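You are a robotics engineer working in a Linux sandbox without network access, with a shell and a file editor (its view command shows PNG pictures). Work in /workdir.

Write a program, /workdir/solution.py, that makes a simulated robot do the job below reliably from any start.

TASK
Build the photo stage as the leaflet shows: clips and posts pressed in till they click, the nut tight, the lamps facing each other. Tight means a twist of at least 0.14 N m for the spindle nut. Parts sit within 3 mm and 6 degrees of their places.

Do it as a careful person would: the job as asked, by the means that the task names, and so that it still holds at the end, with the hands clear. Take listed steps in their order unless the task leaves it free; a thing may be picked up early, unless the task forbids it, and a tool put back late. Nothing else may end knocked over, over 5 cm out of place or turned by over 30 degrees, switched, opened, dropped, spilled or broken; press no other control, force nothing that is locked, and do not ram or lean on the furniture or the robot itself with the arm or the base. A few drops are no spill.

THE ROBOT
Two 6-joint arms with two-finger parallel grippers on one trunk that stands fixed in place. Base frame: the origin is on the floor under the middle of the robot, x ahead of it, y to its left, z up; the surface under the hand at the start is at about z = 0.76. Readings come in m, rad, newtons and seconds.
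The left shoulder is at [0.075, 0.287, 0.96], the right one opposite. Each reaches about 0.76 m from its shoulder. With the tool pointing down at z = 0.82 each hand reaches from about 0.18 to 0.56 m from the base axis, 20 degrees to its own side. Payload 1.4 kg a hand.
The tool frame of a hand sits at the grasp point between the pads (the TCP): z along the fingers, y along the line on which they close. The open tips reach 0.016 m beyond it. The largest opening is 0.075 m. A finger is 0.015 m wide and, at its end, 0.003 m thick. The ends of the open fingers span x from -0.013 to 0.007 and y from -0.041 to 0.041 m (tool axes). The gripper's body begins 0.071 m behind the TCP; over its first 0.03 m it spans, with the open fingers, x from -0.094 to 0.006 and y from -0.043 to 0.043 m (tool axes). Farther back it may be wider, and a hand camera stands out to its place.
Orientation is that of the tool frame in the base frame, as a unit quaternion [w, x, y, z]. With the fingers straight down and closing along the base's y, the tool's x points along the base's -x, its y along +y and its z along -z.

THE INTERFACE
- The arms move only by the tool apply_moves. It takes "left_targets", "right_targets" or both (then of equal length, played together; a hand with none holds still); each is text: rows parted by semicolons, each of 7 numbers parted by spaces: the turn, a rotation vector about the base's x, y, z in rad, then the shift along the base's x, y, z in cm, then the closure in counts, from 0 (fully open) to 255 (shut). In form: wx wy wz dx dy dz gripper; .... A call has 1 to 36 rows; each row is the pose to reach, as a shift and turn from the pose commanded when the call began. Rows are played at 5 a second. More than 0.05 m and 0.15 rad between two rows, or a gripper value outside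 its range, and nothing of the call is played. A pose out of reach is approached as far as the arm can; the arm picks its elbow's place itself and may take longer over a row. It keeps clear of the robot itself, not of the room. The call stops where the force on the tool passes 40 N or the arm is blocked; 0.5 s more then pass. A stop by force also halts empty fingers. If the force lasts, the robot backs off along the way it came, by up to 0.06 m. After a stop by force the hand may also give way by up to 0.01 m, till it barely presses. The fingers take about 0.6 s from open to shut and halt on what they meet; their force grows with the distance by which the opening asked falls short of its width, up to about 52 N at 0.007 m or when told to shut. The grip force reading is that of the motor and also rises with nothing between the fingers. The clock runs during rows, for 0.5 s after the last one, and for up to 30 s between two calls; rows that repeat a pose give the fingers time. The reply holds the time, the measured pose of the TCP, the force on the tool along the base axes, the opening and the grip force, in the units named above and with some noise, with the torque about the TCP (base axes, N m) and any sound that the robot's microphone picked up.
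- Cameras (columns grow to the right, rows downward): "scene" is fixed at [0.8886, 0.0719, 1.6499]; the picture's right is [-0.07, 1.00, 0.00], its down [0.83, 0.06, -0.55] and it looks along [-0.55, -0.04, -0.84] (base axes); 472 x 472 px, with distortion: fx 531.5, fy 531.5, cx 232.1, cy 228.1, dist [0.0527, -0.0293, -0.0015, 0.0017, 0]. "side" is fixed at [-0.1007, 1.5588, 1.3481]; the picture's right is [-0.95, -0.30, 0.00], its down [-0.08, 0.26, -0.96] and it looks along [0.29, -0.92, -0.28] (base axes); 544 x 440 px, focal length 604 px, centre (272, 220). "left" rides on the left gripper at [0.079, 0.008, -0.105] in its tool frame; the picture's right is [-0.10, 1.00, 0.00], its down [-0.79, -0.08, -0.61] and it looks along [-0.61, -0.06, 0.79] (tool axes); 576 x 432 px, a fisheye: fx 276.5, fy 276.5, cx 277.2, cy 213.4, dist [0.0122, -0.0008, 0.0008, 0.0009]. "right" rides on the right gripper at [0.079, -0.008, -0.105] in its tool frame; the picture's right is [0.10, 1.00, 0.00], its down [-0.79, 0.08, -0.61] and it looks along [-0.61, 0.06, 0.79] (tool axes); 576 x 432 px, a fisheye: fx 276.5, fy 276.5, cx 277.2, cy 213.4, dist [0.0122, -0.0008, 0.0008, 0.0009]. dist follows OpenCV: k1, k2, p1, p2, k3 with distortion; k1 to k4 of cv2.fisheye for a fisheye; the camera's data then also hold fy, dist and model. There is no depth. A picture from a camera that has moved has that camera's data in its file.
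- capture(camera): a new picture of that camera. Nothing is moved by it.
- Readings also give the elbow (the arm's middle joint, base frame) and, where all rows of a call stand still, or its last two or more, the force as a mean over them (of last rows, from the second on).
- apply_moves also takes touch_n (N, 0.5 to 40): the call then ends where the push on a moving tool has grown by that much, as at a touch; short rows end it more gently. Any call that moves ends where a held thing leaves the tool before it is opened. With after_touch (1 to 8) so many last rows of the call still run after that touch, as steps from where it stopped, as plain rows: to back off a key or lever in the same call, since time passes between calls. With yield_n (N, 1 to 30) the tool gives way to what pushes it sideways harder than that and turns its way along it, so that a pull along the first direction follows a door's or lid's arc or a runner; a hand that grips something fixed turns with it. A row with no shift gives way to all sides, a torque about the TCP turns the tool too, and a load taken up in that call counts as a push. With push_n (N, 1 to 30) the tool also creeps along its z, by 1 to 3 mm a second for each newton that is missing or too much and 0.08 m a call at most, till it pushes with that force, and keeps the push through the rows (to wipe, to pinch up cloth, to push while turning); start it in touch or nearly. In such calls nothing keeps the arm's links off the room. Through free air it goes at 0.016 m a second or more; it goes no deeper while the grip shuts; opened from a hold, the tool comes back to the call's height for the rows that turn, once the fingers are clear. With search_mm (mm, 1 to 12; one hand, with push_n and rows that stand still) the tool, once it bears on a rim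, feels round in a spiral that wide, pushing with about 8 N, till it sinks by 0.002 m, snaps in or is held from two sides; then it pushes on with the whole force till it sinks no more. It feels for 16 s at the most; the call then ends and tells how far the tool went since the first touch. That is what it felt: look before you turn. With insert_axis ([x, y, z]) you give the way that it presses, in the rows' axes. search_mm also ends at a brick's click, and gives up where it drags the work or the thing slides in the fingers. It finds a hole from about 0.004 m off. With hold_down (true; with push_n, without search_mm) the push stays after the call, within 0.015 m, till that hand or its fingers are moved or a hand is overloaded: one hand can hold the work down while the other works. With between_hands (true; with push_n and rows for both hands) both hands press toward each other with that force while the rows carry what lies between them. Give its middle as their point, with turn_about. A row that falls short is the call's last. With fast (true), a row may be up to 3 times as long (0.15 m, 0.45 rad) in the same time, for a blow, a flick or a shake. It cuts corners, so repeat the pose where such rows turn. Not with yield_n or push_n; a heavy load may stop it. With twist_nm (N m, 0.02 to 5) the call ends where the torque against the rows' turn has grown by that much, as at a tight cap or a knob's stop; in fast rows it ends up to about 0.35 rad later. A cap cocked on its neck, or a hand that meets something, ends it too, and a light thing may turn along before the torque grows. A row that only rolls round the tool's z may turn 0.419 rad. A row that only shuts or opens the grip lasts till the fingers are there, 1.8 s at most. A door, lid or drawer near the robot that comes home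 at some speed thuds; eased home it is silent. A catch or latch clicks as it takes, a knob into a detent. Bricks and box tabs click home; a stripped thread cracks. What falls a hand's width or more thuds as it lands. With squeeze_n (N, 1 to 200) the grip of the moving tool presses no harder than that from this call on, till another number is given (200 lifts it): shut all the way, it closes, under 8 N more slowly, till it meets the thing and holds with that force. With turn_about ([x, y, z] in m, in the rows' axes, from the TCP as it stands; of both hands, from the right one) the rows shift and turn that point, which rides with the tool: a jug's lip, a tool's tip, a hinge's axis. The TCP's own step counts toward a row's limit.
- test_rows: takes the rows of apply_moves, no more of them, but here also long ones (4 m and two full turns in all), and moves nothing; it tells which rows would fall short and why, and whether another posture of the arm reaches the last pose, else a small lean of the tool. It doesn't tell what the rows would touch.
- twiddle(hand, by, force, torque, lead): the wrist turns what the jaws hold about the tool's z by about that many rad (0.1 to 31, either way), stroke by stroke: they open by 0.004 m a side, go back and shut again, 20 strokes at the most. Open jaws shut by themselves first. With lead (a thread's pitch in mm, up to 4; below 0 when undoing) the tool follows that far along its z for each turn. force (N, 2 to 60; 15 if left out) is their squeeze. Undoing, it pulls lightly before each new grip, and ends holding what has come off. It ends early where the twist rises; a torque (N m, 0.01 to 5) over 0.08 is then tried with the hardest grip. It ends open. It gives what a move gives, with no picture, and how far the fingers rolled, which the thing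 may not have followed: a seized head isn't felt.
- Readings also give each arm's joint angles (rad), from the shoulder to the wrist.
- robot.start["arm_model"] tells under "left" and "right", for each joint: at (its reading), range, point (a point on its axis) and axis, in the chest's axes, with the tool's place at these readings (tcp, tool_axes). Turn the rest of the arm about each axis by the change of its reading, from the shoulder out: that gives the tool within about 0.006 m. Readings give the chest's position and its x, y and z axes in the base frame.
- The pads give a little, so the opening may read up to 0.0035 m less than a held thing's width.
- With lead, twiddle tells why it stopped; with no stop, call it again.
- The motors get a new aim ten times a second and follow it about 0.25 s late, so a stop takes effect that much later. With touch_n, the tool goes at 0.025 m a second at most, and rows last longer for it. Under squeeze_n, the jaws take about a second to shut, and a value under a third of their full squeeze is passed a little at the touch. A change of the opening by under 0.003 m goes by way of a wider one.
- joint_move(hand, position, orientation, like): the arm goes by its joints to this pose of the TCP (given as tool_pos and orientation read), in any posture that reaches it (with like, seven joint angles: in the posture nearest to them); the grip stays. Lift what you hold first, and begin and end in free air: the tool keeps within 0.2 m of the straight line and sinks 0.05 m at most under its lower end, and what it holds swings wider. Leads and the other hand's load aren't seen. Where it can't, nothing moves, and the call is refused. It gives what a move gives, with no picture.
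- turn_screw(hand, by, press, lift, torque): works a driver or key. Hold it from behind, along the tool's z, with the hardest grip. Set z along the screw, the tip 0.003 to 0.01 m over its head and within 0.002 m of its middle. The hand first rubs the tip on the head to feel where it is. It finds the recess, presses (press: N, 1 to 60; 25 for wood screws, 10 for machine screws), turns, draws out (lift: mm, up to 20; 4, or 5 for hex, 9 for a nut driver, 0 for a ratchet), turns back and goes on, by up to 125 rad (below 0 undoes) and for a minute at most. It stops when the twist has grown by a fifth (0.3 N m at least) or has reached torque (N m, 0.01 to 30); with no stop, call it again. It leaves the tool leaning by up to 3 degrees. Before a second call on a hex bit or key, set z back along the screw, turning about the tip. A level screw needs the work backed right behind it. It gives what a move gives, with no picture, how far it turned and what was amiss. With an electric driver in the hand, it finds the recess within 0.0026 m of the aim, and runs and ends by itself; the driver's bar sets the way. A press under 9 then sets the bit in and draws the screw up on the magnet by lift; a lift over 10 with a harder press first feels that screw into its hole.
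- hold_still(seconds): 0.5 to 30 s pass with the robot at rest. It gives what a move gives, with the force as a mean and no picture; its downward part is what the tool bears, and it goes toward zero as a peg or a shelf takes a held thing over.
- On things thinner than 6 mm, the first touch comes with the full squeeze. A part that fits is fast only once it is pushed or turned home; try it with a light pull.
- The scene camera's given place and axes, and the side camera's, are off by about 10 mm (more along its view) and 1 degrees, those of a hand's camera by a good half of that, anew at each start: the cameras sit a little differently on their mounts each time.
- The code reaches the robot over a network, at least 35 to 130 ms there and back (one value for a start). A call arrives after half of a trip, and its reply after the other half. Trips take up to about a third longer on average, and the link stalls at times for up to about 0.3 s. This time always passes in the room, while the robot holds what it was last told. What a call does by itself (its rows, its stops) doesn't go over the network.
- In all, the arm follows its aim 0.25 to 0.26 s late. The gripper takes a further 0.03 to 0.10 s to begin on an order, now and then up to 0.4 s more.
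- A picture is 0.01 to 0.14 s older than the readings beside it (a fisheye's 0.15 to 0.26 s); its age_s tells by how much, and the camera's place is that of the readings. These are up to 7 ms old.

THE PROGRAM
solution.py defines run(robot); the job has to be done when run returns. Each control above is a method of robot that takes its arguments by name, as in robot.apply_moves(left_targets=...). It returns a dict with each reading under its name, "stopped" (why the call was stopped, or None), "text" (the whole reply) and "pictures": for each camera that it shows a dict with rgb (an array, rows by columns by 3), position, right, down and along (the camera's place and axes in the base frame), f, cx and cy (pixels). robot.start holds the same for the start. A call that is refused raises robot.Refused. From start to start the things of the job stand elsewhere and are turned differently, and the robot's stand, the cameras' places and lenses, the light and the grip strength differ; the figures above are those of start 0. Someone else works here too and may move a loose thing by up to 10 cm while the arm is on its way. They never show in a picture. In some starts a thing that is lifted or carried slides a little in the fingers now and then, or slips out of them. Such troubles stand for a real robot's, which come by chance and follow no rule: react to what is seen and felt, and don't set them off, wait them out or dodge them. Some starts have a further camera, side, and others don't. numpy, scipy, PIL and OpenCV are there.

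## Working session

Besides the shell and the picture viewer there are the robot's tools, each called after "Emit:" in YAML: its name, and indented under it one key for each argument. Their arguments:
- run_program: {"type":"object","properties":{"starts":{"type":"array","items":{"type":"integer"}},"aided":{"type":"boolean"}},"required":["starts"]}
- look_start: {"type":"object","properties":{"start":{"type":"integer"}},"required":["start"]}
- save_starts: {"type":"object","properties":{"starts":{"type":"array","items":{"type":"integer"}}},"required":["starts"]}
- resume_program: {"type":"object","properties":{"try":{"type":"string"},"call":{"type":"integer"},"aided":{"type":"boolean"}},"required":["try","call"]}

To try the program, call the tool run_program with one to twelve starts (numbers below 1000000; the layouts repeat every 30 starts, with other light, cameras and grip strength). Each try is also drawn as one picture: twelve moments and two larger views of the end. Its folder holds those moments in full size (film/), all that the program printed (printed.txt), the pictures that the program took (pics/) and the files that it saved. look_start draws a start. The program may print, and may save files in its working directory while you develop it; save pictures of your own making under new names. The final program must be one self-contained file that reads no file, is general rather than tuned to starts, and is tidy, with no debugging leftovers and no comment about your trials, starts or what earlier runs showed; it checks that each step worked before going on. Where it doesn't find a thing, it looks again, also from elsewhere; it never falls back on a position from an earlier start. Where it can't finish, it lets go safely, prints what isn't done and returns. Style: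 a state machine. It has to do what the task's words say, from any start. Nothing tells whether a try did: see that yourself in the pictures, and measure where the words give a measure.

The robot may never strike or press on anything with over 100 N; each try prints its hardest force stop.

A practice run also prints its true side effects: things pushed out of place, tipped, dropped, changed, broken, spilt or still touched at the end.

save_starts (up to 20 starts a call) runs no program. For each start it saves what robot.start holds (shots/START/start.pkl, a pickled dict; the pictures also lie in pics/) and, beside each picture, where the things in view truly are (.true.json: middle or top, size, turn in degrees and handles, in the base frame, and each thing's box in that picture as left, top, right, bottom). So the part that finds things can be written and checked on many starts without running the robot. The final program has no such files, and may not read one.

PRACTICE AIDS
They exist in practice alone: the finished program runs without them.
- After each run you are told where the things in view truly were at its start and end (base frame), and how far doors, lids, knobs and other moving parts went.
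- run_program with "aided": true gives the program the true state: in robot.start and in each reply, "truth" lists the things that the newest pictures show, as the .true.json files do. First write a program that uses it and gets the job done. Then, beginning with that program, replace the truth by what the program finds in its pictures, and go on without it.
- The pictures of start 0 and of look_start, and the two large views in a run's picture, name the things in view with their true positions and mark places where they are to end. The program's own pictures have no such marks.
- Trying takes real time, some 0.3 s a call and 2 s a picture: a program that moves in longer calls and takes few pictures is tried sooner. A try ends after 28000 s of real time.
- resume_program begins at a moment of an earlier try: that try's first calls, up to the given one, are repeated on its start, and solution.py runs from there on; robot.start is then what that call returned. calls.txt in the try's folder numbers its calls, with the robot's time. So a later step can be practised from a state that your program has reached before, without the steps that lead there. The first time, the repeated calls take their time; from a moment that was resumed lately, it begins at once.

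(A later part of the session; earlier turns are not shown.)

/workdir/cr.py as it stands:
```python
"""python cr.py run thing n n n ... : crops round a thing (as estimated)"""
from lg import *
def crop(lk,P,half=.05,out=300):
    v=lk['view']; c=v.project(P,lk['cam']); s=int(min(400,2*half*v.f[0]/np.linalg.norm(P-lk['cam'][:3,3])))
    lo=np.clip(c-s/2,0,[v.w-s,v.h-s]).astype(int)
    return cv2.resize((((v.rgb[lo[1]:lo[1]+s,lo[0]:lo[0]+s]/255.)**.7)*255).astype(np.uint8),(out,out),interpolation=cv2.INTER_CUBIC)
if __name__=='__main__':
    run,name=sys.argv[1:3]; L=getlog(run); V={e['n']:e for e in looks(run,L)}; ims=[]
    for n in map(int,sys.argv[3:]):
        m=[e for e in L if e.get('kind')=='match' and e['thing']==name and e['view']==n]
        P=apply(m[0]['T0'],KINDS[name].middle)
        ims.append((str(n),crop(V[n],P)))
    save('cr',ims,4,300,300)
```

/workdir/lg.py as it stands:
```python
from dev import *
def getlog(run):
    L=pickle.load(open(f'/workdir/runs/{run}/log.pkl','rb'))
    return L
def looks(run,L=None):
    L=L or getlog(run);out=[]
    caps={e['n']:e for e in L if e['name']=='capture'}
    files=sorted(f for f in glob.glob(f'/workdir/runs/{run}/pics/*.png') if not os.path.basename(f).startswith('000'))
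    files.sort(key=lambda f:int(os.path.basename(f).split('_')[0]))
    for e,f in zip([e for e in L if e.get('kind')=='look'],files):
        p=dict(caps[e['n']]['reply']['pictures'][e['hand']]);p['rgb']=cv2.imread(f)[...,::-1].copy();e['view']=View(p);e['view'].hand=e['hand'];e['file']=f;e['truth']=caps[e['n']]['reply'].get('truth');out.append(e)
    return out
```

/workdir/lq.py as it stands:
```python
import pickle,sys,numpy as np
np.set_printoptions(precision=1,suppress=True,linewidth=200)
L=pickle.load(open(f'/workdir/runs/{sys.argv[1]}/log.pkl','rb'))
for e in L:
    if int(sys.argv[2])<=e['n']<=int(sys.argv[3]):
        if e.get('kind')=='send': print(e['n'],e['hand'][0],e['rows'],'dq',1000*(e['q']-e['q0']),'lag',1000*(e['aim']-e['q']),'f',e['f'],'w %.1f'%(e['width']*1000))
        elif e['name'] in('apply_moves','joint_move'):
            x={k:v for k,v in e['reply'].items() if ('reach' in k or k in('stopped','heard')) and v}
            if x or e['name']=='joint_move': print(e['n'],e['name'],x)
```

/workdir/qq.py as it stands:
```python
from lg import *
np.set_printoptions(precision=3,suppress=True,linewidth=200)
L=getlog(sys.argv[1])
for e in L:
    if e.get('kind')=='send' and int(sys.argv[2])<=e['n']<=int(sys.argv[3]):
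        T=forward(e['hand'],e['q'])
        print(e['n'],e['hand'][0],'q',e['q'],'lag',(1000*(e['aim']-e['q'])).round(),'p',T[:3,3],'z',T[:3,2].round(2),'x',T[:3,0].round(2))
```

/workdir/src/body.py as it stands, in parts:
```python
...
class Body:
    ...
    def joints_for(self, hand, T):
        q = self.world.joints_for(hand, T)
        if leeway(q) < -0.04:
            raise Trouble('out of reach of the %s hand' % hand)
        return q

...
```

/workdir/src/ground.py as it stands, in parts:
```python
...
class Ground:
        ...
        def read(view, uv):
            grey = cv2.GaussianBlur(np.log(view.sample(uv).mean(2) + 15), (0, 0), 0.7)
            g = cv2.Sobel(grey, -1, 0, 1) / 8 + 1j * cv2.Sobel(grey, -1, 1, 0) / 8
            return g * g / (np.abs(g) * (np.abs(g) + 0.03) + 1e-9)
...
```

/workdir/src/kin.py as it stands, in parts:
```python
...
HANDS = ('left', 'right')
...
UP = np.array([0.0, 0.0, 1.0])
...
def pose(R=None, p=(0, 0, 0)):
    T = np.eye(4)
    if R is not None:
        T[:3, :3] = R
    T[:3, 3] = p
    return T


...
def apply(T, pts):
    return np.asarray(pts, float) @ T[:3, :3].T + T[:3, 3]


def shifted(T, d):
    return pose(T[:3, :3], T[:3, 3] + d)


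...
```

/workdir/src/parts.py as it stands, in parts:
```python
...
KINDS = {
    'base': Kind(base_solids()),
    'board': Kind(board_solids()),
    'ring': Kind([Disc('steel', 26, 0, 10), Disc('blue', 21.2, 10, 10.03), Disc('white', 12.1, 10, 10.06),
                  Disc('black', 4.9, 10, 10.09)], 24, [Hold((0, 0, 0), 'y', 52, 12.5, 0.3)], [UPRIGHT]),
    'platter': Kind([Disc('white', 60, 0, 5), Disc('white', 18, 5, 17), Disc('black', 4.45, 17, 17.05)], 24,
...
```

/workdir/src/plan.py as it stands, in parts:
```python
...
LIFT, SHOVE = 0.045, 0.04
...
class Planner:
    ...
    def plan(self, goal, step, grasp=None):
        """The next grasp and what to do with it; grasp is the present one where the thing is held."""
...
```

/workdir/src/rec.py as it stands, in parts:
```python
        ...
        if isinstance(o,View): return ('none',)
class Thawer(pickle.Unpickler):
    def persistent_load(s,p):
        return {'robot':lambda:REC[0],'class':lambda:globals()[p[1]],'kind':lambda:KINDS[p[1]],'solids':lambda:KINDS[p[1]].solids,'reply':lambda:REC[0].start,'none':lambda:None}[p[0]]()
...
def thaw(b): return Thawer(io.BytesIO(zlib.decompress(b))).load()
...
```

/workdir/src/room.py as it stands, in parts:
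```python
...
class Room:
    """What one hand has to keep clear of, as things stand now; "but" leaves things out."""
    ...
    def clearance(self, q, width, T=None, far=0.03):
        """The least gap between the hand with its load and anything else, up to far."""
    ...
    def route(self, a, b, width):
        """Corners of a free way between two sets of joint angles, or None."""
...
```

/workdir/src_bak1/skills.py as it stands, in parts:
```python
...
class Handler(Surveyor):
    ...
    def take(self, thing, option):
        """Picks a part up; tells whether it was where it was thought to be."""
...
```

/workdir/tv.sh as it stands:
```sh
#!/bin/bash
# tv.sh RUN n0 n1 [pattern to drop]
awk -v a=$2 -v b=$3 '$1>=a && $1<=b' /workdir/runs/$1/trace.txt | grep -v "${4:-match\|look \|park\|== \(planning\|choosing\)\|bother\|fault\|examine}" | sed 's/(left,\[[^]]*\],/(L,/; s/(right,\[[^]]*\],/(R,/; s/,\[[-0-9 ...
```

```bash
cd /workdir && ./py -c "
from lg import *
L=getlog('014_start19')
t=[e for e in L if (e.get('reply') or {}).get('truth')][3]['reply']['truth']
for x in t[:30]: print(str(x)[:200])
" | head -30
```

```text
{'name': 'stage base', 'centre': [0.442, 0.05, 0.795], 'size': [0.24, 0.17, 0.059], 'yaw': -90.0, 'tilt': 0, 'foot_top_z': [0.766, 0.825]}
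{'name': 'bearing ring', 'centre': [0.508, 0.255, 0.771], 'size': [0.052, 0.052, 0.01], 'yaw': 149.0, 'tilt': 0, 'foot_top_z': [0.766, 0.776]}
{'name': 'white platter', 'centre': [0.24, 0.276, 0.774], 'size': [0.12, 0.12, 0.017], 'yaw': -164.0, 'tilt': 0, 'foot_top_z': [0.766, 0.783]}
{'name': 'red plinth', 'centre': [0.305, -0.326, 0.776], 'size': [0.054, 0.054, 0.033], 'yaw': 85.0, 'tilt': 0, 'foot_top_z': [0.76, 0.793]}
{'name': 'green backdrop', 'centre': [0.437, 0.343, 0.826], 'size': [0.17, 0.003, 0.12], 'yaw': 0.0, 'tilt': 2, 'foot_top_z': [0.766, 0.886]}
{'name': 'lamp head', 'centre': [0.227, -0.052, 0.784], 'size': [0.036, 0.046, 0.036], 'yaw': -153.0, 'tilt': 0, 'foot_top_z': [0.766, 0.802]}
{'name': 'orange filter', 'centre': [0.417, -0.211, 0.791], 'size': [0.01, 0.038, 0.051], 'yaw': -90.0, 'tilt': 2, 'foot_top_z': [0.766, 0.817]}
{'name': 'lamp head', 'centre': [0.274, -0.133, 0.784], 'size': [0.036, 0.046, 0.036], 'yaw': 58.0, 'tilt': 0, 'foot_top_z': [0.766, 0.802]}
{'name': 'blue filter', 'centre': [0.417, -0.147, 0.791], 'size': [0.01, 0.038, 0.051], 'yaw': -90.0, 'tilt': 3, 'foot_top_z': [0.766, 0.817]}
{'name': 'spindle nut', 'centre': [0.224, 0.1, 0.772], 'size': [0.026, 0.026, 0.012], 'yaw': 60.0, 'tilt': 0, 'foot_top_z': [0.766, 0.778]}
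{'name': 'yellow card clip', 'centre': [0.583, -0.065, 0.777], 'size': [0.024, 0.02, 0.034], 'yaw': 133.0, 'tilt': 0, 'foot_top_z': [0.76, 0.794]}
{'name': 'yellow card clip', 'centre': [0.539, -0.126, 0.783], 'size': [0.024, 0.02, 0.034], 'yaw': -20.0, 'tilt': 0, 'foot_top_z': [0.766, 0.8]}
{'name': 'lamp post', 'centre': [0.494, -0.122, 0.811], 'size': [0.014, 0.014, 0.085], 'yaw': -90.0, 'tilt': 0, 'foot_top_z': [0.769, 0.854]}
{'name': 'lamp post', 'centre': [0.494, -0.158, 0.811], 'size': [0.014, 0.014, 0.085], 'yaw': -90.0, 'tilt': 0, 'foot_top_z': [0.769, 0.854]}
{'name': 'grey kit board', 'centre': [0.382, 0.05, 0.771], 'size': [0.64, 0.32, 0.022], 'yaw': -90.0, 'tilt': 0, 'foot_top_z': [0.76, 0.782]}
{'name': 'pry bar cover plate', 'centre': [0.591, 0.062, 0.768], 'size': [0.132, 0.018, 0.002], 'yaw': -92.0, 'tilt': 0, 'foot_top_z': [0.767, 0.77]}
```

```bash
cd /workdir && cat > u1.py <<'E'
from lg import *
run=sys.argv[1]; L=getlog(run); last={}
for e in L:
    for t in (e.get('reply') or {}).get('truth') or []:
        if any(w in t['name'] for w in sys.argv[2:]):
            p=np.r_[t['centre'],t['tilt']/1000]; seen=last.setdefault(t['name'],[])
            if all(np.abs(q-p).max()>0.004 for q in seen) and p[2]<.83: print(e['n'],t['name'],t['centre'],t['yaw'],t['tilt']); seen.append(p)
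E
./py u1.py 014_start19 'lamp head' block | cut -c1-200 | head -30; for r in runs/012_* runs/014_*; do echo $r $(./py u1.py $(basename $r) 'stage base' 'kit board' | cut -d' ' -f1,3- | tr -d '[],' | tr '\n' ';'); done | cut -c1-250
```

```text
5 lamp head [0.227, -0.052, 0.784] -153.0 0
5 lamp head [0.274, -0.133, 0.784] 58.0 0
617 lamp head [0.275, -0.132, 0.784] -171.0 90
617 screw test block [0.319, -0.1, 0.776] 127.0 0
785 lamp head [0.395, -0.096, 0.791] 90.0 58
834 lamp head [0.4, -0.092, 0.79] 96.0 64
runs/012_start0 5 base 0.492 0.05 0.795 -90.0 0;5 kit board 0.432 0.05 0.771 -90.0 0;
runs/012_start2 5 base 0.442 0.1 0.795 -90.0 0;5 kit board 0.382 0.1 0.771 -90.0 0;
runs/012_start22 5 base 0.532 0.072 0.795 -91.0 0;5 kit board 0.482 0.05 0.771 -90.0 0;
runs/012_start3 6 base 0.492 0.0 0.795 -90.0 0;6 kit board 0.432 0.0 0.771 -90.0 0;
runs/012_start4 5 base 0.506 -0.01 0.795 -70.0 0;13 kit board 0.432 0.0 0.771 -90.0 0;
runs/012_start5 5 base 0.442 0.05 0.795 -90.0 0;5 kit board 0.382 0.05 0.771 -90.0 0;
runs/014_start11 5 base 0.492 0.1 0.795 -90.0 0;12 kit board 0.432 0.1 0.771 -90.0 0;
runs/014_start12 5 base 0.492 0.05 0.795 -90.0 0;5 kit board 0.432 0.05 0.771 -90.0 0;
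runs/014_start13 5 base 0.392 0.05 0.795 -90.0 0;5 kit board 0.332 0.05 0.771 -90.0 0;928 base 0.396 0.049 0.795 -91.0 0;974 base 0.383 -0.056 0.795 -79.0 0;974 kit board 0.332 -0.023 0.771 -89.0 0;1229 base 0.396 -0.049 0.795 -85.0 0;
runs/014_start16 5 base 0.492 0.2 0.795 -90.0 0;8 kit board 0.432 0.2 0.771 -90.0 0;
runs/014_start19 5 base 0.442 0.05 0.795 -90.0 0;5 kit board 0.382 0.05 0.771 -90.0 0;
runs/014_start21 5 base 0.492 0.15 0.795 -90.0 0;13 kit board 0.432 0.15 0.771 -90.0 0;
runs/014_start24 5 base 0.56 0.006 0.795 -135.0 0;12 kit board 0.518 0.048 0.771 -135.0 0;
runs/014_start26 5 base 0.492 0.15 0.795 -90.0 0;5 kit board 0.432 0.15 0.771 -90.0 0;
runs/014_start29 5 base 0.492 0.15 0.795 -90.0 0;5 kit board 0.432 0.15 0.771 -90.0 0;
runs/014_start8 5 base 0.492 0.2 0.795 -90.0 0;5 kit board 0.432 0.2 0.771 -90.0 0;
```

```bash
cd /workdir && cat > js.py <<'E'
"""job(run,n): the job as frozen at the last state before call n"""
from lg import *
src=open('/workdir/src/rec.py').read()
import io,zlib
REC=[type('R',(),{'start':{}})()]
exec(src[src.index('class Thawer'):src.index('RESUME=')])
def job_at(L,n):
    e=[e for e in L if e.get('kind')=='state' and e['n']<=n][-1]
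    return thaw(e['job'])[0]
E
cat > u2.py <<'E'
from js import *
L=getlog('014_start13'); job=job_at(L,963); w=job.world
w.arms['right'].q=[e for e in L if e.get('kind')=='send' and e['n']==964][0]['q']
e=[e for e in L if e.get('kind')=='send' and e['n']==965][0]
a,b=e['q0'],e['aim']; room=Room(w,'left')
T=shifted(job.plan.take.pose@job.plan.take.grasp.T,LIFT*UP); b=w.joints_for('left',T)
print(room.clearance(a,.075),room.clearance(b,.075)); way=room.route(a,b,.075); print(np.array(way))
for p,q in zip(way,way[1:]): print([round(1000*room.clearance(p+(q-p)*s,.075)) for s in np.linspace(0,1,21)])
print([ (t.name,w.pose(t)[:3,3].round(3)) for t in w.things if t.name in('post','base')])
for e in L:
    if e['name']=='capture' and e['n'] in (626,650,952,958,974): print(e['n'],[(t['name'],t['centre'],t['tilt']) for t in e['reply']['truth'] if t['name'] in('lamp head','lamp post','stage base')])
E
./py u2.py
```

```text
0.003082223191524583 0.02129169716649152
[[-0.3661  0.244   2.3269  0.5529 -0.5184  1.5949]
 [-0.7718  0.5946  1.6791  1.0766 -0.0712  0.389 ]]
[3, 9, 10, 12, 12, 14, 14, 15, 15, 15, 16, 15, 15, 15, 16, 16, 17, 18, 19, 20, 21]
[('base', array([0.399, 0.044, 0.788])), ('post', array([ 0.351, -0.055,  0.775])), ('post', array([0.356, 0.145, 0.775]))]
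626 [('stage base', [0.393, 0.05, 0.795], 0), ('lamp head', [0.238, -0.289, 0.781], 9), ('lamp head', [0.345, 0.152, 0.882], 34), ('lamp post', [0.348, -0.05, 0.818], 0), ('lamp post', [0.348, 0.15, 0.818], 0)]
650 [('stage base', [0.393, 0.05, 0.795], 0), ('lamp head', [0.238, -0.289, 0.781], 9), ('lamp head', [0.339, 0.15, 0.873], 31), ('lamp post', [0.348, -0.05, 0.818], 0), ('lamp post', [0.348, 0.15, 0.818], 0)]
952 [('stage base', [0.396, 0.049, 0.795], 0), ('lamp head', [0.239, -0.289, 0.781], 9), ('lamp head', [0.351, 0.15, 0.882], 30), ('lamp post', [0.35, -0.05, 0.818], 0), ('lamp post', [0.352, 0.15, 0.818], 0)]
958 [('stage base', [0.396, 0.049, 0.795], 0), ('lamp head', [0.239, -0.289, 0.781], 9), ('lamp head', [0.258, 0.062, 0.807], 1), ('lamp post', [0.35, -0.05, 0.818], 0), ('lamp post', [0.352, 0.15, 0.818], 0)]
974 [('stage base', [0.383, -0.056, 0.795], 0), ('lamp head', [0.241, -0.364, 0.781], 9), ('lamp head', [0.253, -0.014, 0.784], 0), ('lamp post', [0.359, -0.163, 0.818], 0), ('lamp post', [0.32, 0.033, 0.818], 0)]
```

```bash
cd /workdir && sed -n '/^def sweep/,/^def find_edges/p' src/fit.py; cat sub.py; cat sv.py | head -30; cat r3.py | head -30
```

```text
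def sweep(line, T, cov, tries=2500):
    """The pose within the spread at which the outline lies best on the picture's edges, and its score."""
    few = copy.copy(line)
    few.keep(np.linspace(0, len(line.P) - 1, min(len(line.P), 140)).astype(int))
    uv, n = few.at(T)
    J = few.slopes(T)
    w, V = np.linalg.eigh(cov)
    root = V * np.sqrt(np.maximum(w, 0))
    A = J @ root
    w, V = np.linalg.eigh(np.einsum('nia,nib->ab', A, A) / len(uv))
    pixels, V = np.sqrt(np.maximum(w[::-1][:4], 1e-9)), V[:, ::-1][:, :4]
    pitch = 1.3
    while np.prod(2 * np.floor(2.5 * pixels / pitch) + 1) > tries:
        pitch *= 1.08
    axes = [np.arange(-k, k + 1) * pitch / p for p, k in zip(pixels, np.floor(2.5 * pixels / pitch))]
    grid = np.stack(np.meshgrid(*axes), -1).reshape(-1, 4)
    steps = grid @ (root @ V).T
    at, n = (uv + (steps @ J.reshape(-1, 6).T).reshape(len(steps), -1, 2)).astype(np.float32), n.astype(np.float32)
    gx, gy = (line.view.sample(at, g) * np.repeat(k[:, None], 3, 1) for g, k in zip(gradients(line.view), n.T))
    score = edge_score(few.strength(gx + gy)) @ few.weight / few.weight.sum()
    score += 0.7 * few.filling(at, n)
    best = np.argmax(score - 0.006 * (grid ** 2).sum(1))
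    return nudged(T, steps[best]), score[best]


def find_edges(line, T, reach):
def sub(f,a,b):
    f='/workdir/src/'+f+'.py'
    s=open(f).read(); assert s.count(a)==1,(f,a,s.count(a)); open(f,'w').write(s.replace(a,b))
from lg import *
import time,resource
class Dummy:
    Refused=Exception
    def __init__(s,n): s.start=load(n)
def setup(run,upto=None):
    L=getlog(run); job=Job(Dummy(0)); w=job.world
    first=[e['n'] for e in L if e.get('kind')=='state' and e['state']=='choosing'][0]
    E=[e for e in looks(run,L) if e['n']<=first]; last=E[-1]
    w.errors=last['errors']; w.put(job.base,None,last['things'][0][3],spread(.05,1,5,.3))
    for hand in HANDS:
        k=w.k[hand][MOUNT]; w.P[k,k]=0.0005**2
    for e in E[2:]:
        arms={}
        for h in HANDS: arms[h]=copy.copy(job.arms[h]); arms[h].__dict__.update(e['arms'][h])
        job.shots.append((e['view'],arms))
    job.review()
    truth={}
    for e in E:
        for t in e['truth'] or []: truth[(t['name'],tuple(np.round(t['centre'],2)))]=t
    return job,[v for v,_ in job.shots],list(truth.values())
KIND={'bearing ring':'ring','white platter':'platter','spindle nut':'nut','red plinth':'plinth','lamp post':'post','yellow card clip':'clip','lamp head':'lamp','orange filter':'orange','blue filter':'blue','green backdrop':'backdrop'}
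if __name__=='__main__':
  for run in sys.argv[1:]:
    t0=time.process_time(); job,views,truth=setup(run); print(run,len(views),'review %.1f'%(time.process_time()-t0))
    st=Finder.settle; sc={}
    def settle(self,thing,guess): sc[thing]=guess.score; st(self,thing,guess)
    Finder.settle=settle
    t0=time.process_time(); job.find_board(views); print('board %.1f'%(time.process_time()-t0),job.board.T[:3,3],np.degrees(heading_of(job.board.T)).round(1))
    for name in LEAST:
from sv import *
from cr import crop
job,views,truth=setup(sys.argv[1])
job.find_board(views)
for name in LEAST:
    if name!='lamp': job.find(name,views,WHOLE_TABLE)
th=[t for t in job.things if t.name=='lamp'][0]
ground=Ground(views,WHOLE_TABLE,job.bearers()); votes=ground.oblongs(OBLONGS['lamp'][0],OBLONGS['lamp'][1:])
taken=[(apply(job.world.pose(t),t.kind.middle),min(0.8*t.kind.size,0.02)) for t in job.world.things if t.found and t.kind.holds]
ims=[]
for p,yaw,v in ground.peaks(votes,7,.025,taken):
    g=job.lying_at(th,views,p,yaw+np.arange(4)*np.pi/2)
    print(p.round(3),'vote %.2f'%v,g and ('score %.2f'%g.score,np.round(g.scores,2),apply(g.T,g.kind.middle).round(3),g.T[:3,2].round(2)))
    for view in best_views(views,p+.012*UP,job.standing(),5)[:3]: ims.append(('%.2f %.2f'%tuple(p[:2]),crop(dict(view=view,cam=view.cam),p+.015*UP,out=200)))
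save('cr',ims,6,200,200)
print([ (t['centre'],t['yaw'],t['tilt']) for t in truth if t['name']=='lamp head'])
```

```bash
cd /workdir && for r in runs/012_* runs/014_*; do echo "== $r"; grep -h "TROUBLE\|REFUSED" $r/trace.txt | cut -c1-110 | head -12 | tr '\n' ';' | cut -c1-600; echo; done
```

```text
== runs/012_start0
1023 1916 TROUBLE the lamp is not the way round that it seemed;

== runs/012_start2
154 332 TROUBLE the nut is not where it was;254 576 TROUBLE the fingers did not get the nut;619 1278 TROUBLE the right hand did not get the lamp;833 1635 TROUBLE the lamp is not the way round that it seemed;

== runs/012_start22
322 738 TROUBLE the fingers did not get the nut;856 1725 TROUBLE out of reach of the left hand;

== runs/012_start3
81 207 TROUBLE the ring is not where it was;382 789 TROUBLE the fingers did not get the nut;

== runs/012_start4
203 437 TROUBLE the fingers did not get the nut;217 456 TROUBLE the fingers did not get the nut;273 588 TROUBLE the fingers did not get the nut;910 1754 TROUBLE the lamp is not the way round that it seemed;

== runs/012_start5
427 931 TROUBLE the left clip has slid too far in the fingers;959 1851 TROUBLE the lamp is not where it was;

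== runs/014_start11
76 210 TROUBLE the ring is not where it was;

== runs/014_start12

== runs/014_start13
132 309 TROUBLE the left hand was stopped on its way;443 956 TROUBLE the left hand did not get the clip;922 1753 TROUBLE the left lamp does not go into its seat;954 1807 TROUBLE out of reach of the left hand;970 1844 TROUBLE the left hand was stopped on its way;974 1850 TROUBLE the lamp is not where it was;1040 1979 TROUBLE the base is not to be seen;1083 2061 TROUBLE the base is not to be seen;1126 2142 TROUBLE the base is not to be seen;1169 2222 TROUBLE the base is not to be seen;1183 2248 TROUBLE out of reach of the right hand;1195 2268 TROUBLE the right hand was stopped on its way;

== runs/014_start16
792 1574 TROUBLE the right hand did not get the backdrop;

== runs/014_start19
550 1155 TROUBLE the right hand did not get the lamp;556 1168 TROUBLE the lamp is not where it was;579 1227 TROUBLE the right hand did not get the lamp;584 1243 TROUBLE the lamp is not where it was;623 1321 TROUBLE no way to bring the left lamp to its place;623 1321 TROUBLE no way to bring the left lamp to its place;642 1370 TROUBLE the right hand was stopped on its way;796 1682 TROUBLE the lamp is not where it was;845 1786 TROUBLE the left hand did not get the lamp;864 1820 TROUBLE the left hand did not get the lamp;877 1844 TROUBLE the left hand did not get the lamp;891 1871 TROUBLE the left

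== runs/014_start21
661 1322 TROUBLE the left post does not go into its seat;

== runs/014_start24
935 1831 TROUBLE the lamp is not the way round that it seemed;999 1946 TROUBLE the lamp is not the way round that it seemed;1019 1991 TROUBLE the left hand did not get the lamp;1177 2281 TROUBLE the left hand did not get the blue;

== runs/014_start26
184 383 TROUBLE the nut has left the left hand;

== runs/014_start29

== runs/014_start8
501 1123 TROUBLE out of reach of the left hand;
```

```bash
cd /workdir && ./py qq.py 014_start13 124 133 | cut -c1-150; python lq.py 014_start13 124 133 | grep -v dq | cut -c1-260; W=200 ./tv.sh 014_start13 122 133 | tail -5; ./py qq.py 014_start19 624 643 | cut -c1-150;  python lq.py 014_start19 624 643 | grep -v dq | cut -c1-260 | head -4
```

```text
124 l q [-0.161  0.276  2.451  0.655  0.028 -0.122] lag [ -2.  37.  21. -53.   9.  10.] p [0.206 0.287 0.791] z [-0.23  0.07 -0.97] x [-0.93  0.27  0.
125 l q [-0.157  0.138  2.396  0.838  0.038 -0.12 ] lag [ -5. -30. -31.  54.  -1.   8.] p [0.208 0.288 0.831] z [-0.22  0.07 -0.97] x [-0.93  0.27  0.
126 r q [-0.639 -0.157  1.691  1.176  0.007  0.035] lag [ -5. -15. -26.  21. -20. -17.] p [ 0.286 -0.468  1.053] z [ 0.34 -0.24 -0.91] x [-0.75  0.51 
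127 l q [-0.463  0.517  1.671  1.145 -0.113  1.721] lag [ -26.   31.  -38. -181.  -64.   42.] p [0.343 0.09  0.865] z [-0.22 -0.02 -0.98] x [-0.29 -0.
129 l q [-0.464  0.518  1.67   1.145 -0.114  1.731] lag [ -26.   30.  -38. -225.  -64.   33.] p [0.343 0.089 0.865] z [-0.22 -0.02 -0.98] x [-0.28 -0.
131 l q [-0.465  0.524  1.667  1.148 -0.112  1.731] lag [ -26.   25.  -36. -230.  -67.   34.] p [0.343 0.089 0.864] z [-0.22 -0.01 -0.97] x [-0.28 -0.
133 l q [-0.457  0.48   1.548  1.321 -0.105  1.724] lag [  5. -40. -16.  20.  -7. -11.] p [0.344 0.093 0.909] z [-0.23 -0.   -0.97] x [-0.28 -0.96  0.
128 joint_move {}
130 joint_move {}
132 joint_move {}
132 309 [125] insert (platter) RAISED Trouble('the left hand was stopped on its way')
132 309 TROUBLE the left hand was stopped on its way
132 309 == retreating platter 
133 311 [133] plan ([0.3827 0.0449 0.7981],platter,Grasp) -> Plan(Opt(left 0.00 w36 z[-0.1852 -0.0268 -0.9823] at [0.3442 0.0842 0.8857]), seat, Opt(left 0.01 w36 z[-0.046 -0.161 -0.9859] at [0.3827 0
133 311 == seating platter 
624 r q [ 1.222  0.456  1.349  1.365 -0.171 -0.049] lag [ 10.  17.  14.  15. -21. -13.] p [0.2   0.009 0.962] z [ 0.15 -0.08 -0.99] x [-0.39 -0.92  0.
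625 r q [ 1.222  0.456  1.35   1.364 -0.171 -0.049] lag [ 10.  17.  12.  15. -21. -13.] p [0.2   0.008 0.961] z [ 0.15 -0.08 -0.98] x [-0.39 -0.92  0.
629 r q [ 1.613  0.185  1.602  1.375 -0.047  0.009] lag [ 2. -1. -2.  2.  2.  1.] p [ 0.057 -0.028  0.986] z [ 0.05 -0.02 -1.  ] x [ 0.05 -1.    0.02]
632 r q [ 1.613  0.185  1.601  1.374 -0.047  0.009] lag [ 1.  0.  1. -4.  2. -0.] p [ 0.057 -0.028  0.987] z [ 0.05 -0.02 -1.  ] x [ 0.05 -1.    0.02]
635 r q [ 1.614  0.185  1.602  1.374 -0.047  0.009] lag [ 2. -0. -0.  1.  2.  1.] p [ 0.057 -0.028  0.986] z [ 0.05 -0.02 -1.  ] x [ 0.05 -1.    0.02]
636 r q [ 1.632  0.131  1.322  1.301 -0.111 -0.03 ] lag [ 12. -17. -20. -20. -23. -12.] p [0.056 0.041 1.072] z [ 0.09  0.38 -0.92] x [ 0.03 -0.92 -0.
639 r q [ 1.635  0.13   1.33   1.3   -0.108 -0.028] lag [ 2. -1.  1. -0.  0. -0.] p [0.055 0.04  1.07 ] z [ 0.08  0.38 -0.92] x [ 0.03 -0.93 -0.37]
642 r q [ 1.635  0.131  1.328  1.301 -0.108 -0.033] lag [ 2. -2.  0. -0.  0. -2.] p [0.055 0.04  1.07 ] z [ 0.08  0.38 -0.92] x [ 0.03 -0.93 -0.38]
643 r q [ 0.845  0.436  1.407  1.304  0.19  -0.22 ] lag [ -9.  16.   9.  17.  20. -13.] p [ 0.255 -0.019  0.956] z [-0.14  0.12 -0.98] x [-0.81 -0.59 
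627 apply_moves {'right hand out of reach, approached as far as the arm can': "row 9 (row 9: the arm would meet the robot's body; short by 0.015 m and 0.052 rad)"}
628 joint_move {}
629 joint_move {}
630 apply_moves {'right hand out of reach, approached as far as the arm can': "row 1 (row 1: the arm would meet the robot's body; short by 0.012 m and 0.035 rad)"}
```

```bash
cd /workdir && W=135 ./tv.sh 014_start21 480 665 "match base\|look \|park\|== \|bother\|fault\|examine\|dip\|push" | head -48
```

```text
483 1000 match clip q 0.90 n 135 s 1.19 [ 0. -0.6 -0.4] [ 0.6 -0.1 -0.2]
483 1000 match clip loose q 0.90 n 133 s 1.19 [-0. -0.6 -0.5] [ 0.6 -0.2 -0.2]
483 1000 [481] sight (right clip,(left)) -> None | [-1.5 -2.6 -0.6] mm [ 7.4 -4.8 38.5]
485 1009 [484] watch (right,right clip) -> True 
488 1013 [485] aim_at (right clip,(0,0),0.001) -> 0.0008971 | [-1.2 -1.3 -0.1] mm [ 3.5 -3. 23. ]
490 1013 match clip q 0.86 n 124 s 1.14 [-0.1 -0.7 -0.3] [-0.1 -0.1 0.4]
490 1013 match clip loose q 0.85 n 122 s 1.14 [-0.1 -1.1 -0.6] [-0.1 -0.1 0.5]
492 1015 match clip q 0.85 n 49 s 1.31 [0. 1.3 0.2] [-0.7 0.3 -0.2]
492 1015 match clip loose q 0.83 n 44 s 1.34 [-0.4 3.2 0.3] [-1.7 -0.4 -0.1]
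492 1015 [488] sight (right clip,(left,right)) -> None | [-1.2 -0.9 -0.1] mm [ 2.7 -3. 23.3]
497 1022 [492] aim_at (right clip,(0,0),0.0004) -> 0.0001306 | [-1.1 -1.1 -0. ] mm [ 3.4 -2.3 23.5]
498 1024 [497] land (right clip,(0,0)) -> None | [-0.4 0.3 0. ] mm [-0.7 -0.2 9.8]
499 1027 HEARD snap
499 1027 [498] enter (right clip) -> True | [-0.3 0.3 0.3] mm [-0.1 0. 0.1]
499 1027 [499] slide_home (right clip) -> True | [-0.3 0.3 0.3] mm [-0.1 0. 0.1]
499 1027 [479] insert (right clip) -> None | [-0.3 0.3 0.3] mm [-0.1 0. 0.1]
502 1031 [502] plan ([0.4498 0.2378 0.7751],left post,None) -> Plan(Opt(left 0.30 w14 z[ 0.2883 -0.5427 -0.7889] at [ 0.538 -0.0377 0.7
507 1057 match post q 0.87 n 129 s 0.64 [-0. -0.2 -0. ] [ 0.7 -2.5 -1.1]
507 1057 match post loose q 0.87 n 129 s 0.64 [-0.3 -0.3 0. ] [ 0.9 -2.9 -1.2]
511 1065 [508] reach (left) -> 0.0007049 | [ 0.1 0. -0. ] mm [ 88.7 -277.3 -7.7] strain [-0.01 0. 0. 0. 0.02 0. ]
513 1068 [511] close_on (post,left,Grasp) -> True width 12.9 of 14.0
513 1068 [502] grip (post,Opt(left 0.30 w14 z[ 0.2883 -0.5427 -0.7889] at [ 0.538 -0.0377 0.768 ])) -> True 
514 1070 [514] plan ([0.4497 0.238 0.7751],left post,Grasp) -> Plan(Opt(left 0.00 w14 z[ 0.2922 -0.5364 -0.7918] at [ 0.5392 -0.0367 0.
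518 1080 match post q 0.53 n 79 s 0.41 [-1.9 2.8 -0.4] [-0.8 -1.3 3.9]
518 1080 match post loose q 0.57 n 76 s 0.40 [-3.6 4.2 -0.8] [-1.3 0.6 4. ]
518 1080 [516] sight (left post,(left)) -> None | [-2.3 0.7 0. ] mm [ 2.2 -6.1 38.3]
520 1091 [519] watch (right,left post) -> True 
523 1094 [520] aim_at (left post,(0,0),0.001) -> 0.0005126 | [-1.5 -2.5 0. ] mm [ 5.9 -3. 28.6]
525 1095 match post q 0.57 n 92 s 0.43 [ 2.1 -0.8 0.1] [ 1.3 3.3 -1.6]
525 1095 match post loose q 0.55 n 86 s 0.40 [ 2.8 -1. 0.3] [ 1.6 4.1 -1.6]
527 1097 match post q 0.68 n 32 s 0.51 [-0.4 0.1 0.1] [-0.7 0.8 0. ]
527 1097 match post loose q 0.70 n 28 s 0.56 [-3.1 0.8 -0.2] [ 0.1 1.6 -0.5]
527 1097 [523] sight (left post,(left,right)) -> None | [ 0.4 -2.9 0. ] mm [ 6.5 0.3 27.5]
536 1109 [527] aim_at (left post,(0,0),0.0004) -> 0.0004274 | [-0.5 -2.4 0. ] mm [ 5.9 -2.7 26.6]
537 1112 [536] land (left post,(0,0)) -> None | [ 0.2 -0.5 0. ] mm [-0. -0.3 13.7]
539 1118 [537] enter (left post) -> False | [ 0.7 -0.4 0. ] mm [ 1.1 0.4 14.3]
544 1124 [541] aim_at (left post,(0,0),0.001) -> 0.0001316 | [-0.3 -2. 0. ] mm [ 5.6 -2.2 26.5]
546 1125 match post q 0.56 n 88 s 0.40 [ 0.2 -0.1 0.1] [ 0.8 1.6 -0.4]
546 1125 match post loose q 0.61 n 95 s 0.42 [-2. 0.8 -0.2] [ 0.8 2. -1. ]
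548 1126 match post q 0.75 n 36 s 0.52 [ 0.5 -0.2 0. ] [ 0.2 1.4 -0.2]
548 1126 match post loose q 0.78 n 31 s 0.57 [ 1. -1.5 -0. ] [ 2.7 5.4 -1.9]
548 1126 [544] sight (left post,(left,right)) -> None | [ 0.6 -2.3 0. ] mm [ 6.3 0. 26.4]
551 1130 [548] aim_at (left post,(0,0),0.0004) -> 0.0001627 | [-0.1 -2. 0. ] mm [ 5.1 -2.3 25.2]
552 1133 [551] land (left post,(0,0)) -> None | [ 0.5 -0.2 0. ] mm [-0. -0.3 13.1]
554 1139 [552] enter (left post) -> False | [ 1.2 -0.1 -0. ] mm [ 0.9 0.5 13.5]
559 1146 [556] aim_at (left post,(1.5,0),0.0004) -> 0.0002916 | [ 0. -2.3 0. ] mm [ 6.7 -1.9 26.1]
560 1148 [559] land (left post,(1.5,0)) -> None | [ 0.8 -0.3 0. ] mm [ 1. 0.2 13. ]
562 1154 [560] enter (left post) -> False | [ 1.3 -0.3 -0. ] mm [ 1.9 0.7 13.6]
```

```bash
cd /workdir && W=125 ./tv.sh 014_start21 562 700 "match base\|look \|park\|== \|bother\|fault\|examine\|dip\|push\|aim_at\|land\|loose" | grep -v "enter.*False" | head -24; ./py -c "
from lg import *
L=getlog('014_start21')
for e in L:
    if e['name']=='capture' and 500<e['n']<690:
        T=[t for t in e['reply']['truth'] if t['name']=='lamp post' and t['centre'][1]>.1]
        lk=[x for x in L if x.get('kind')=='look' and x['n']==e['n']][0]
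        P=[t for t in lk['things'] if t[0]=='post' and t[2] in HANDS]
        if T and P: print(e['n'],T[0]['centre'],T[0]['tilt'],'est',apply(P[0][4],KINDS['post'].middle).round(4),np.degrees(np.arccos(P[0][4][2,2])).round(1),'base',lk['things'][0][4][:2,3])
"; ./py cr.py 014_start21 post 518 525 527 546 548
```

```text
601 1218 match post q 0.57 n 79 s 0.42 [-0.2 0.9 -0. ] [-0.5 0. -2.1]
603 1220 match post q 0.67 n 35 s 0.47 [-0.3 -0.1 -0.1] [ 0.6 -1.1 0.9]
603 1220 [599] sight (left post,(left,right)) -> None | [-0.4 -1.7 0. ] mm [ 4.3 -3.4 23.3]
661 1322 [514] insert (left post) RAISED Trouble('the left post does not go into its seat')
661 1322 TROUBLE the left post does not go into its seat
662 1324 [662] plan ([0.4496 0.2388 0.7751],left post,Grasp) -> Plan(Opt(left 0.00 w14 z[ 0.2306 0.5834 -0.7787] at [0.4544 0
666 1327 match post q 0.65 n 102 s 0.47 [-3.3 0.8 -0.1] [-0.2 -1.9 0.4]
666 1327 [664] sight (left post,(left)) -> None | [-3.2 -0.9 0. ] mm [ 3.7 -4.3 35.2]
668 1334 [667] watch (right,left post) -> True 
673 1338 match post q 0.56 n 73 s 0.45 [-0.9 0.4 -0.1] [-0.5 -2.2 0.1]
675 1340 match post q 0.69 n 25 s 0.56 [ 0.8 -0.3 -0.1] [ 2.3 -0.3 2.2]
675 1340 [671] sight (left post,(left,right)) -> None | [-1. -1.9 0. ] mm [ 4.7 -2.2 26.8]
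692 1365 match post q 0.65 n 103 s 0.45 [-1.4 0.2 -0. ] [-0.5 -2.1 -1.2]
694 1366 match post q 0.89 n 31 s 0.63 [ 1. -0.3 0.1] [0.2 1.5 1. ]
694 1366 [690] sight (left post,(left,right)) -> None | [-1. -1.3 0. ] mm [ 4.6 -2.2 25.4]
518 [0.449, 0.245, 0.854] 2 est [0.451  0.2352 0.852 ] 1.9 base [0.4919 0.1368]
525 [0.449, 0.248, 0.844] 5 est [0.4535 0.2368 0.8461] 2.9 base [0.4916 0.1374]
527 [0.449, 0.248, 0.844] 5 est [0.4538 0.2384 0.8449] 3.1 base [0.4915 0.1374]
546 [0.449, 0.245, 0.844] 4 est [0.4536 0.2368 0.8441] 2.0 base [0.4914 0.1374]
548 [0.449, 0.245, 0.844] 4 est [0.454  0.2378 0.8439] 2.2 base [0.4914 0.1374]
601 [0.448, 0.243, 0.842] 4 est [0.4529 0.2368 0.8417] 2.5 base [0.4913 0.1374]
603 [0.448, 0.243, 0.842] 4 est [0.4527 0.2365 0.8399] 1.7 base [0.4913 0.1374]
666 [0.448, 0.244, 0.853] 4 est [0.4526 0.2372 0.8524] 1.6 base [0.4913 0.1374]
673 [0.448, 0.245, 0.843] 5 est [0.4528 0.2382 0.8423] 2.1 base [0.4914 0.1377]
675 [0.448, 0.245, 0.843] 5 est [0.4529 0.237  0.8426] 2.5 base [0.4914 0.1376]
```

View /workdir/v/cr.png

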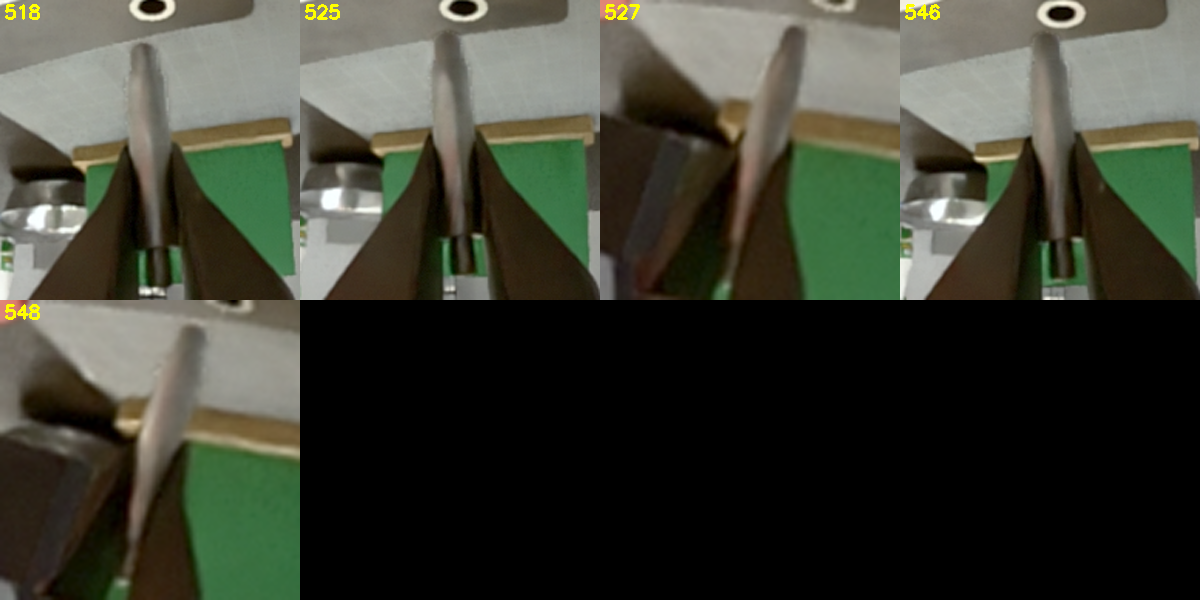

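```bash
cd /workdir && ./py qq.py 014_start13 1183 1196 | cut -c1-130 | head -5; python lq.py 014_start13 1183 1196 | grep -v dq | grep reach | cut -c1-220 | head -2; for x in "014_start24 1005 1020" "014_start24 1165 1178" "014_start16 783 793" "014_start13 432 444" "014_start8 490 502"; do echo "-- $x"; W=175 ./tv.sh $x "match base\|look \|park\|== \|bother\|fault\|examine\|loose\|mistaken\|TROUBLE" | tail -5; done; ./py -c "
import cv2
im=cv2.imread('start0/pics/000_side.png'); cv2.imwrite('v/a.png',cv2.resize(im,None,fx=1.3,fy=1.3))"
```

```text
1186 r q [ 1.183  0.461  1.896  0.297 -0.749 -1.086] lag [ 2. -0. -0.  1. -0. -0.] p [0.304 0.074 0.859] z [ 0.76  0.06 -0.65] x [
1187 r q [ 1.219  0.264  1.782  0.276 -0.839 -1.091] lag [ 15. -22. -21. -18. -29. -15.] p [0.316 0.114 0.995] z [ 0.87  0.2  -0.4
1190 r q [ 1.213  0.309  2.098  0.18  -0.778 -1.093] lag [-0.  1.  1.  3. -0. -1.] p [0.286 0.051 0.873] z [ 0.79  0.11 -0.61] x [
1191 r q [ 1.012  0.229  2.021  0.12  -0.843 -1.066] lag [ -5. -23. -13. -33. -23.  18.] p [0.378 0.022 0.942] z [ 0.88 -0.   -0.4
1194 r q [ 1.104  0.267  2.119  0.134 -0.815 -1.091] lag [ 2.  2.  0.  0.  4. -0.] p [0.329 0.025 0.89 ] z [ 0.83  0.03 -0.56] x [
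1184 apply_moves {'right hand out of reach, approached as far as the arm can': "row 14 (row 14: the arm would meet the robot's body; short by 0.013 m and 0.0 rad)"}
1188 apply_moves {'right hand out of reach, approached as far as the arm can': "row 8 (row 8: the arm would meet the robot's body; short by 0.026 m and 0.052 rad)"}
-- 014_start24 1005 1020
1008 1969 [1000] put_down (lamp) -> None 
1008 1969 [1008] plan ([0.5974 0.1213 0.8486],left lamp,None) -> Plan(Opt(left 0.72 w46 z[-0.551 -0.4624 -0.6947] at [0.3444 0.0283 0.7658]), seat, Opt(left 0.68 w46 z[ 0.4961
1012 1981 match lamp q 0.58 n 186 s 0.42 [-0.7 0.2 -1.7] [0.2 0.6 0. ]
1018 1990 [1013] reach (left) -> 0.006431 | [ 0.2 0.8 171.9] mm [-252.8 -92.4 -82.8] strain [ 0. 0.52 1.89 -0.33 0. -0.07]
1019 1991 [1008] grip (lamp,Opt(left 0.72 w46 z[-0.551 -0.4624 -0.6947] at [0.3444 0.0283 0.7658])) RAISED Trouble('the left hand did not get the lamp')
-- 014_start24 1165 1178
1169 2261 match orange q 0.88 n 70 s 1.16 [ 0.1 0.8 -0.8] [-0.2 0.1 -1.1]
1169 2261 [1169] plan ([ 0.4673 -0.0146 0.8514],blue filter,None) -> Plan(Opt(left 0.10 w10 z[ 0.3388 -0.2849 -0.8967] at [ 0.407 -0.1079 0.7652]), seat, Opt(left 0.37 w10 z[ 
1174 2275 match blue q 0.81 n 104 s 1.25 [ 2.4 -1.3 -0.1] [-0.1 -1.2 -0.4]
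1176 2280 [1175] reach (left) -> 0.01682 | [ 3.6 -2.6 -2.1] mm [-60.7 -94.6 -86.4] strain [-0.04 2.02 0.14 -0.39 0. 0. ]
1177 2281 [1169] grip (blue,Opt(left 0.10 w10 z[ 0.3388 -0.2849 -0.8967] at [ 0.407 -0.1079 0.7652])) RAISED Trouble('the left hand did not get the blue')
-- 014_start16 783 793
785 1563 [780] reach (right) -> 0.007648 | [-31.6 -59. -9.7] mm [-104.8 -316.6 160.6] strain [1.34 0.11 0. 0. 0.45 0.01]
787 1564 match backdrop q 0.86 n 71 s 1.23 [-0.2 0.3 0.1] [1.1 0.4 1.3]
790 1571 [787] reach (R,0.0015) -> 0.02448 | [-22.5 -58.5 -1. ] mm [ -67.2 -261.3 132.6] strain [ 2.98 0.87 -0.6 -0.3 0.83 0. ]
792 1574 [771] hand_over (backdrop,Opt(right 1.49 w3 z[ 0.5543 0.7346 -0.3913] at [ 0.4238 -0.1507 0.9662])) RAISED Trouble('the right hand did not get the backdrop')
793 1575 [793] plan ([0.5622 0.2008 0.7939],backdrop,Grasp) -> Plan(Opt(left 0.00 w3 z[ 0.3996 -0.9101 -0.1099] at [ 0.4656 -0.1024 0.9463]), air, Opt(right 1.60 w3 z[ 0.5488 
-- 014_start13 432 444
432 927 [424] put_down (clip) -> None 
432 927 [432] plan ([0.462 0.0982 0.7771],left clip,None) -> Plan(Opt(left 0.79 w24 z[ 0. -0.6428 -0.766 ] at [0.245 0.1003 0.7757]), seat, Opt(left 0.44 w24 z[ 0.7659 -0.0106
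438 948 match clip q 0.98 n 80 s 1.33 [ 0.7 -0.3 -0.8] [ 1.4 -0.1 -0.1]
442 956 [439] reach (left) -> 0.007368 | [-68.1 69.9 69.3] mm [-215.8 2.1 -1.4] strain [ 0. 3.18 -1.75 -0.38 0.09 0. ]
443 956 [432] grip (clip,Opt(left 0.79 w24 z[ 0. -0.6428 -0.766 ] at [0.245 0.1003 0.7757])) RAISED Trouble('the left hand did not get the clip')
-- 014_start8 490 502
495 1104 [491] grip (clip,Opt(right 1.35 w20 z[ 0.619 0.3079 -0.7225] at [0.6411 0.0062 0.7604])) -> False 
495 1104 [495] plan ([0.5486 0.153 0.7771],right clip,None) -> Plan(Opt(left 2.13 w24 z[ 0.3225 -0.6192 -0.7159] at [0.6344 0.0095 0.7601]), seat, Opt(left 0.28 w24 z[ 0.6945 
500 1121 match clip q 0.91 n 137 s 1.10 [ 0.1 0.6 -0.6] [ 6.4 -3.1 -0.8]
501 1123 [501] reach (left) RAISED Trouble('out of reach of the left hand')
501 1123 [495] grip (clip,Opt(left 2.13 w24 z[ 0.3225 -0.6192 -0.7159] at [0.6344 0.0095 0.7601])) RAISED Trouble('out of reach of the left hand')
```

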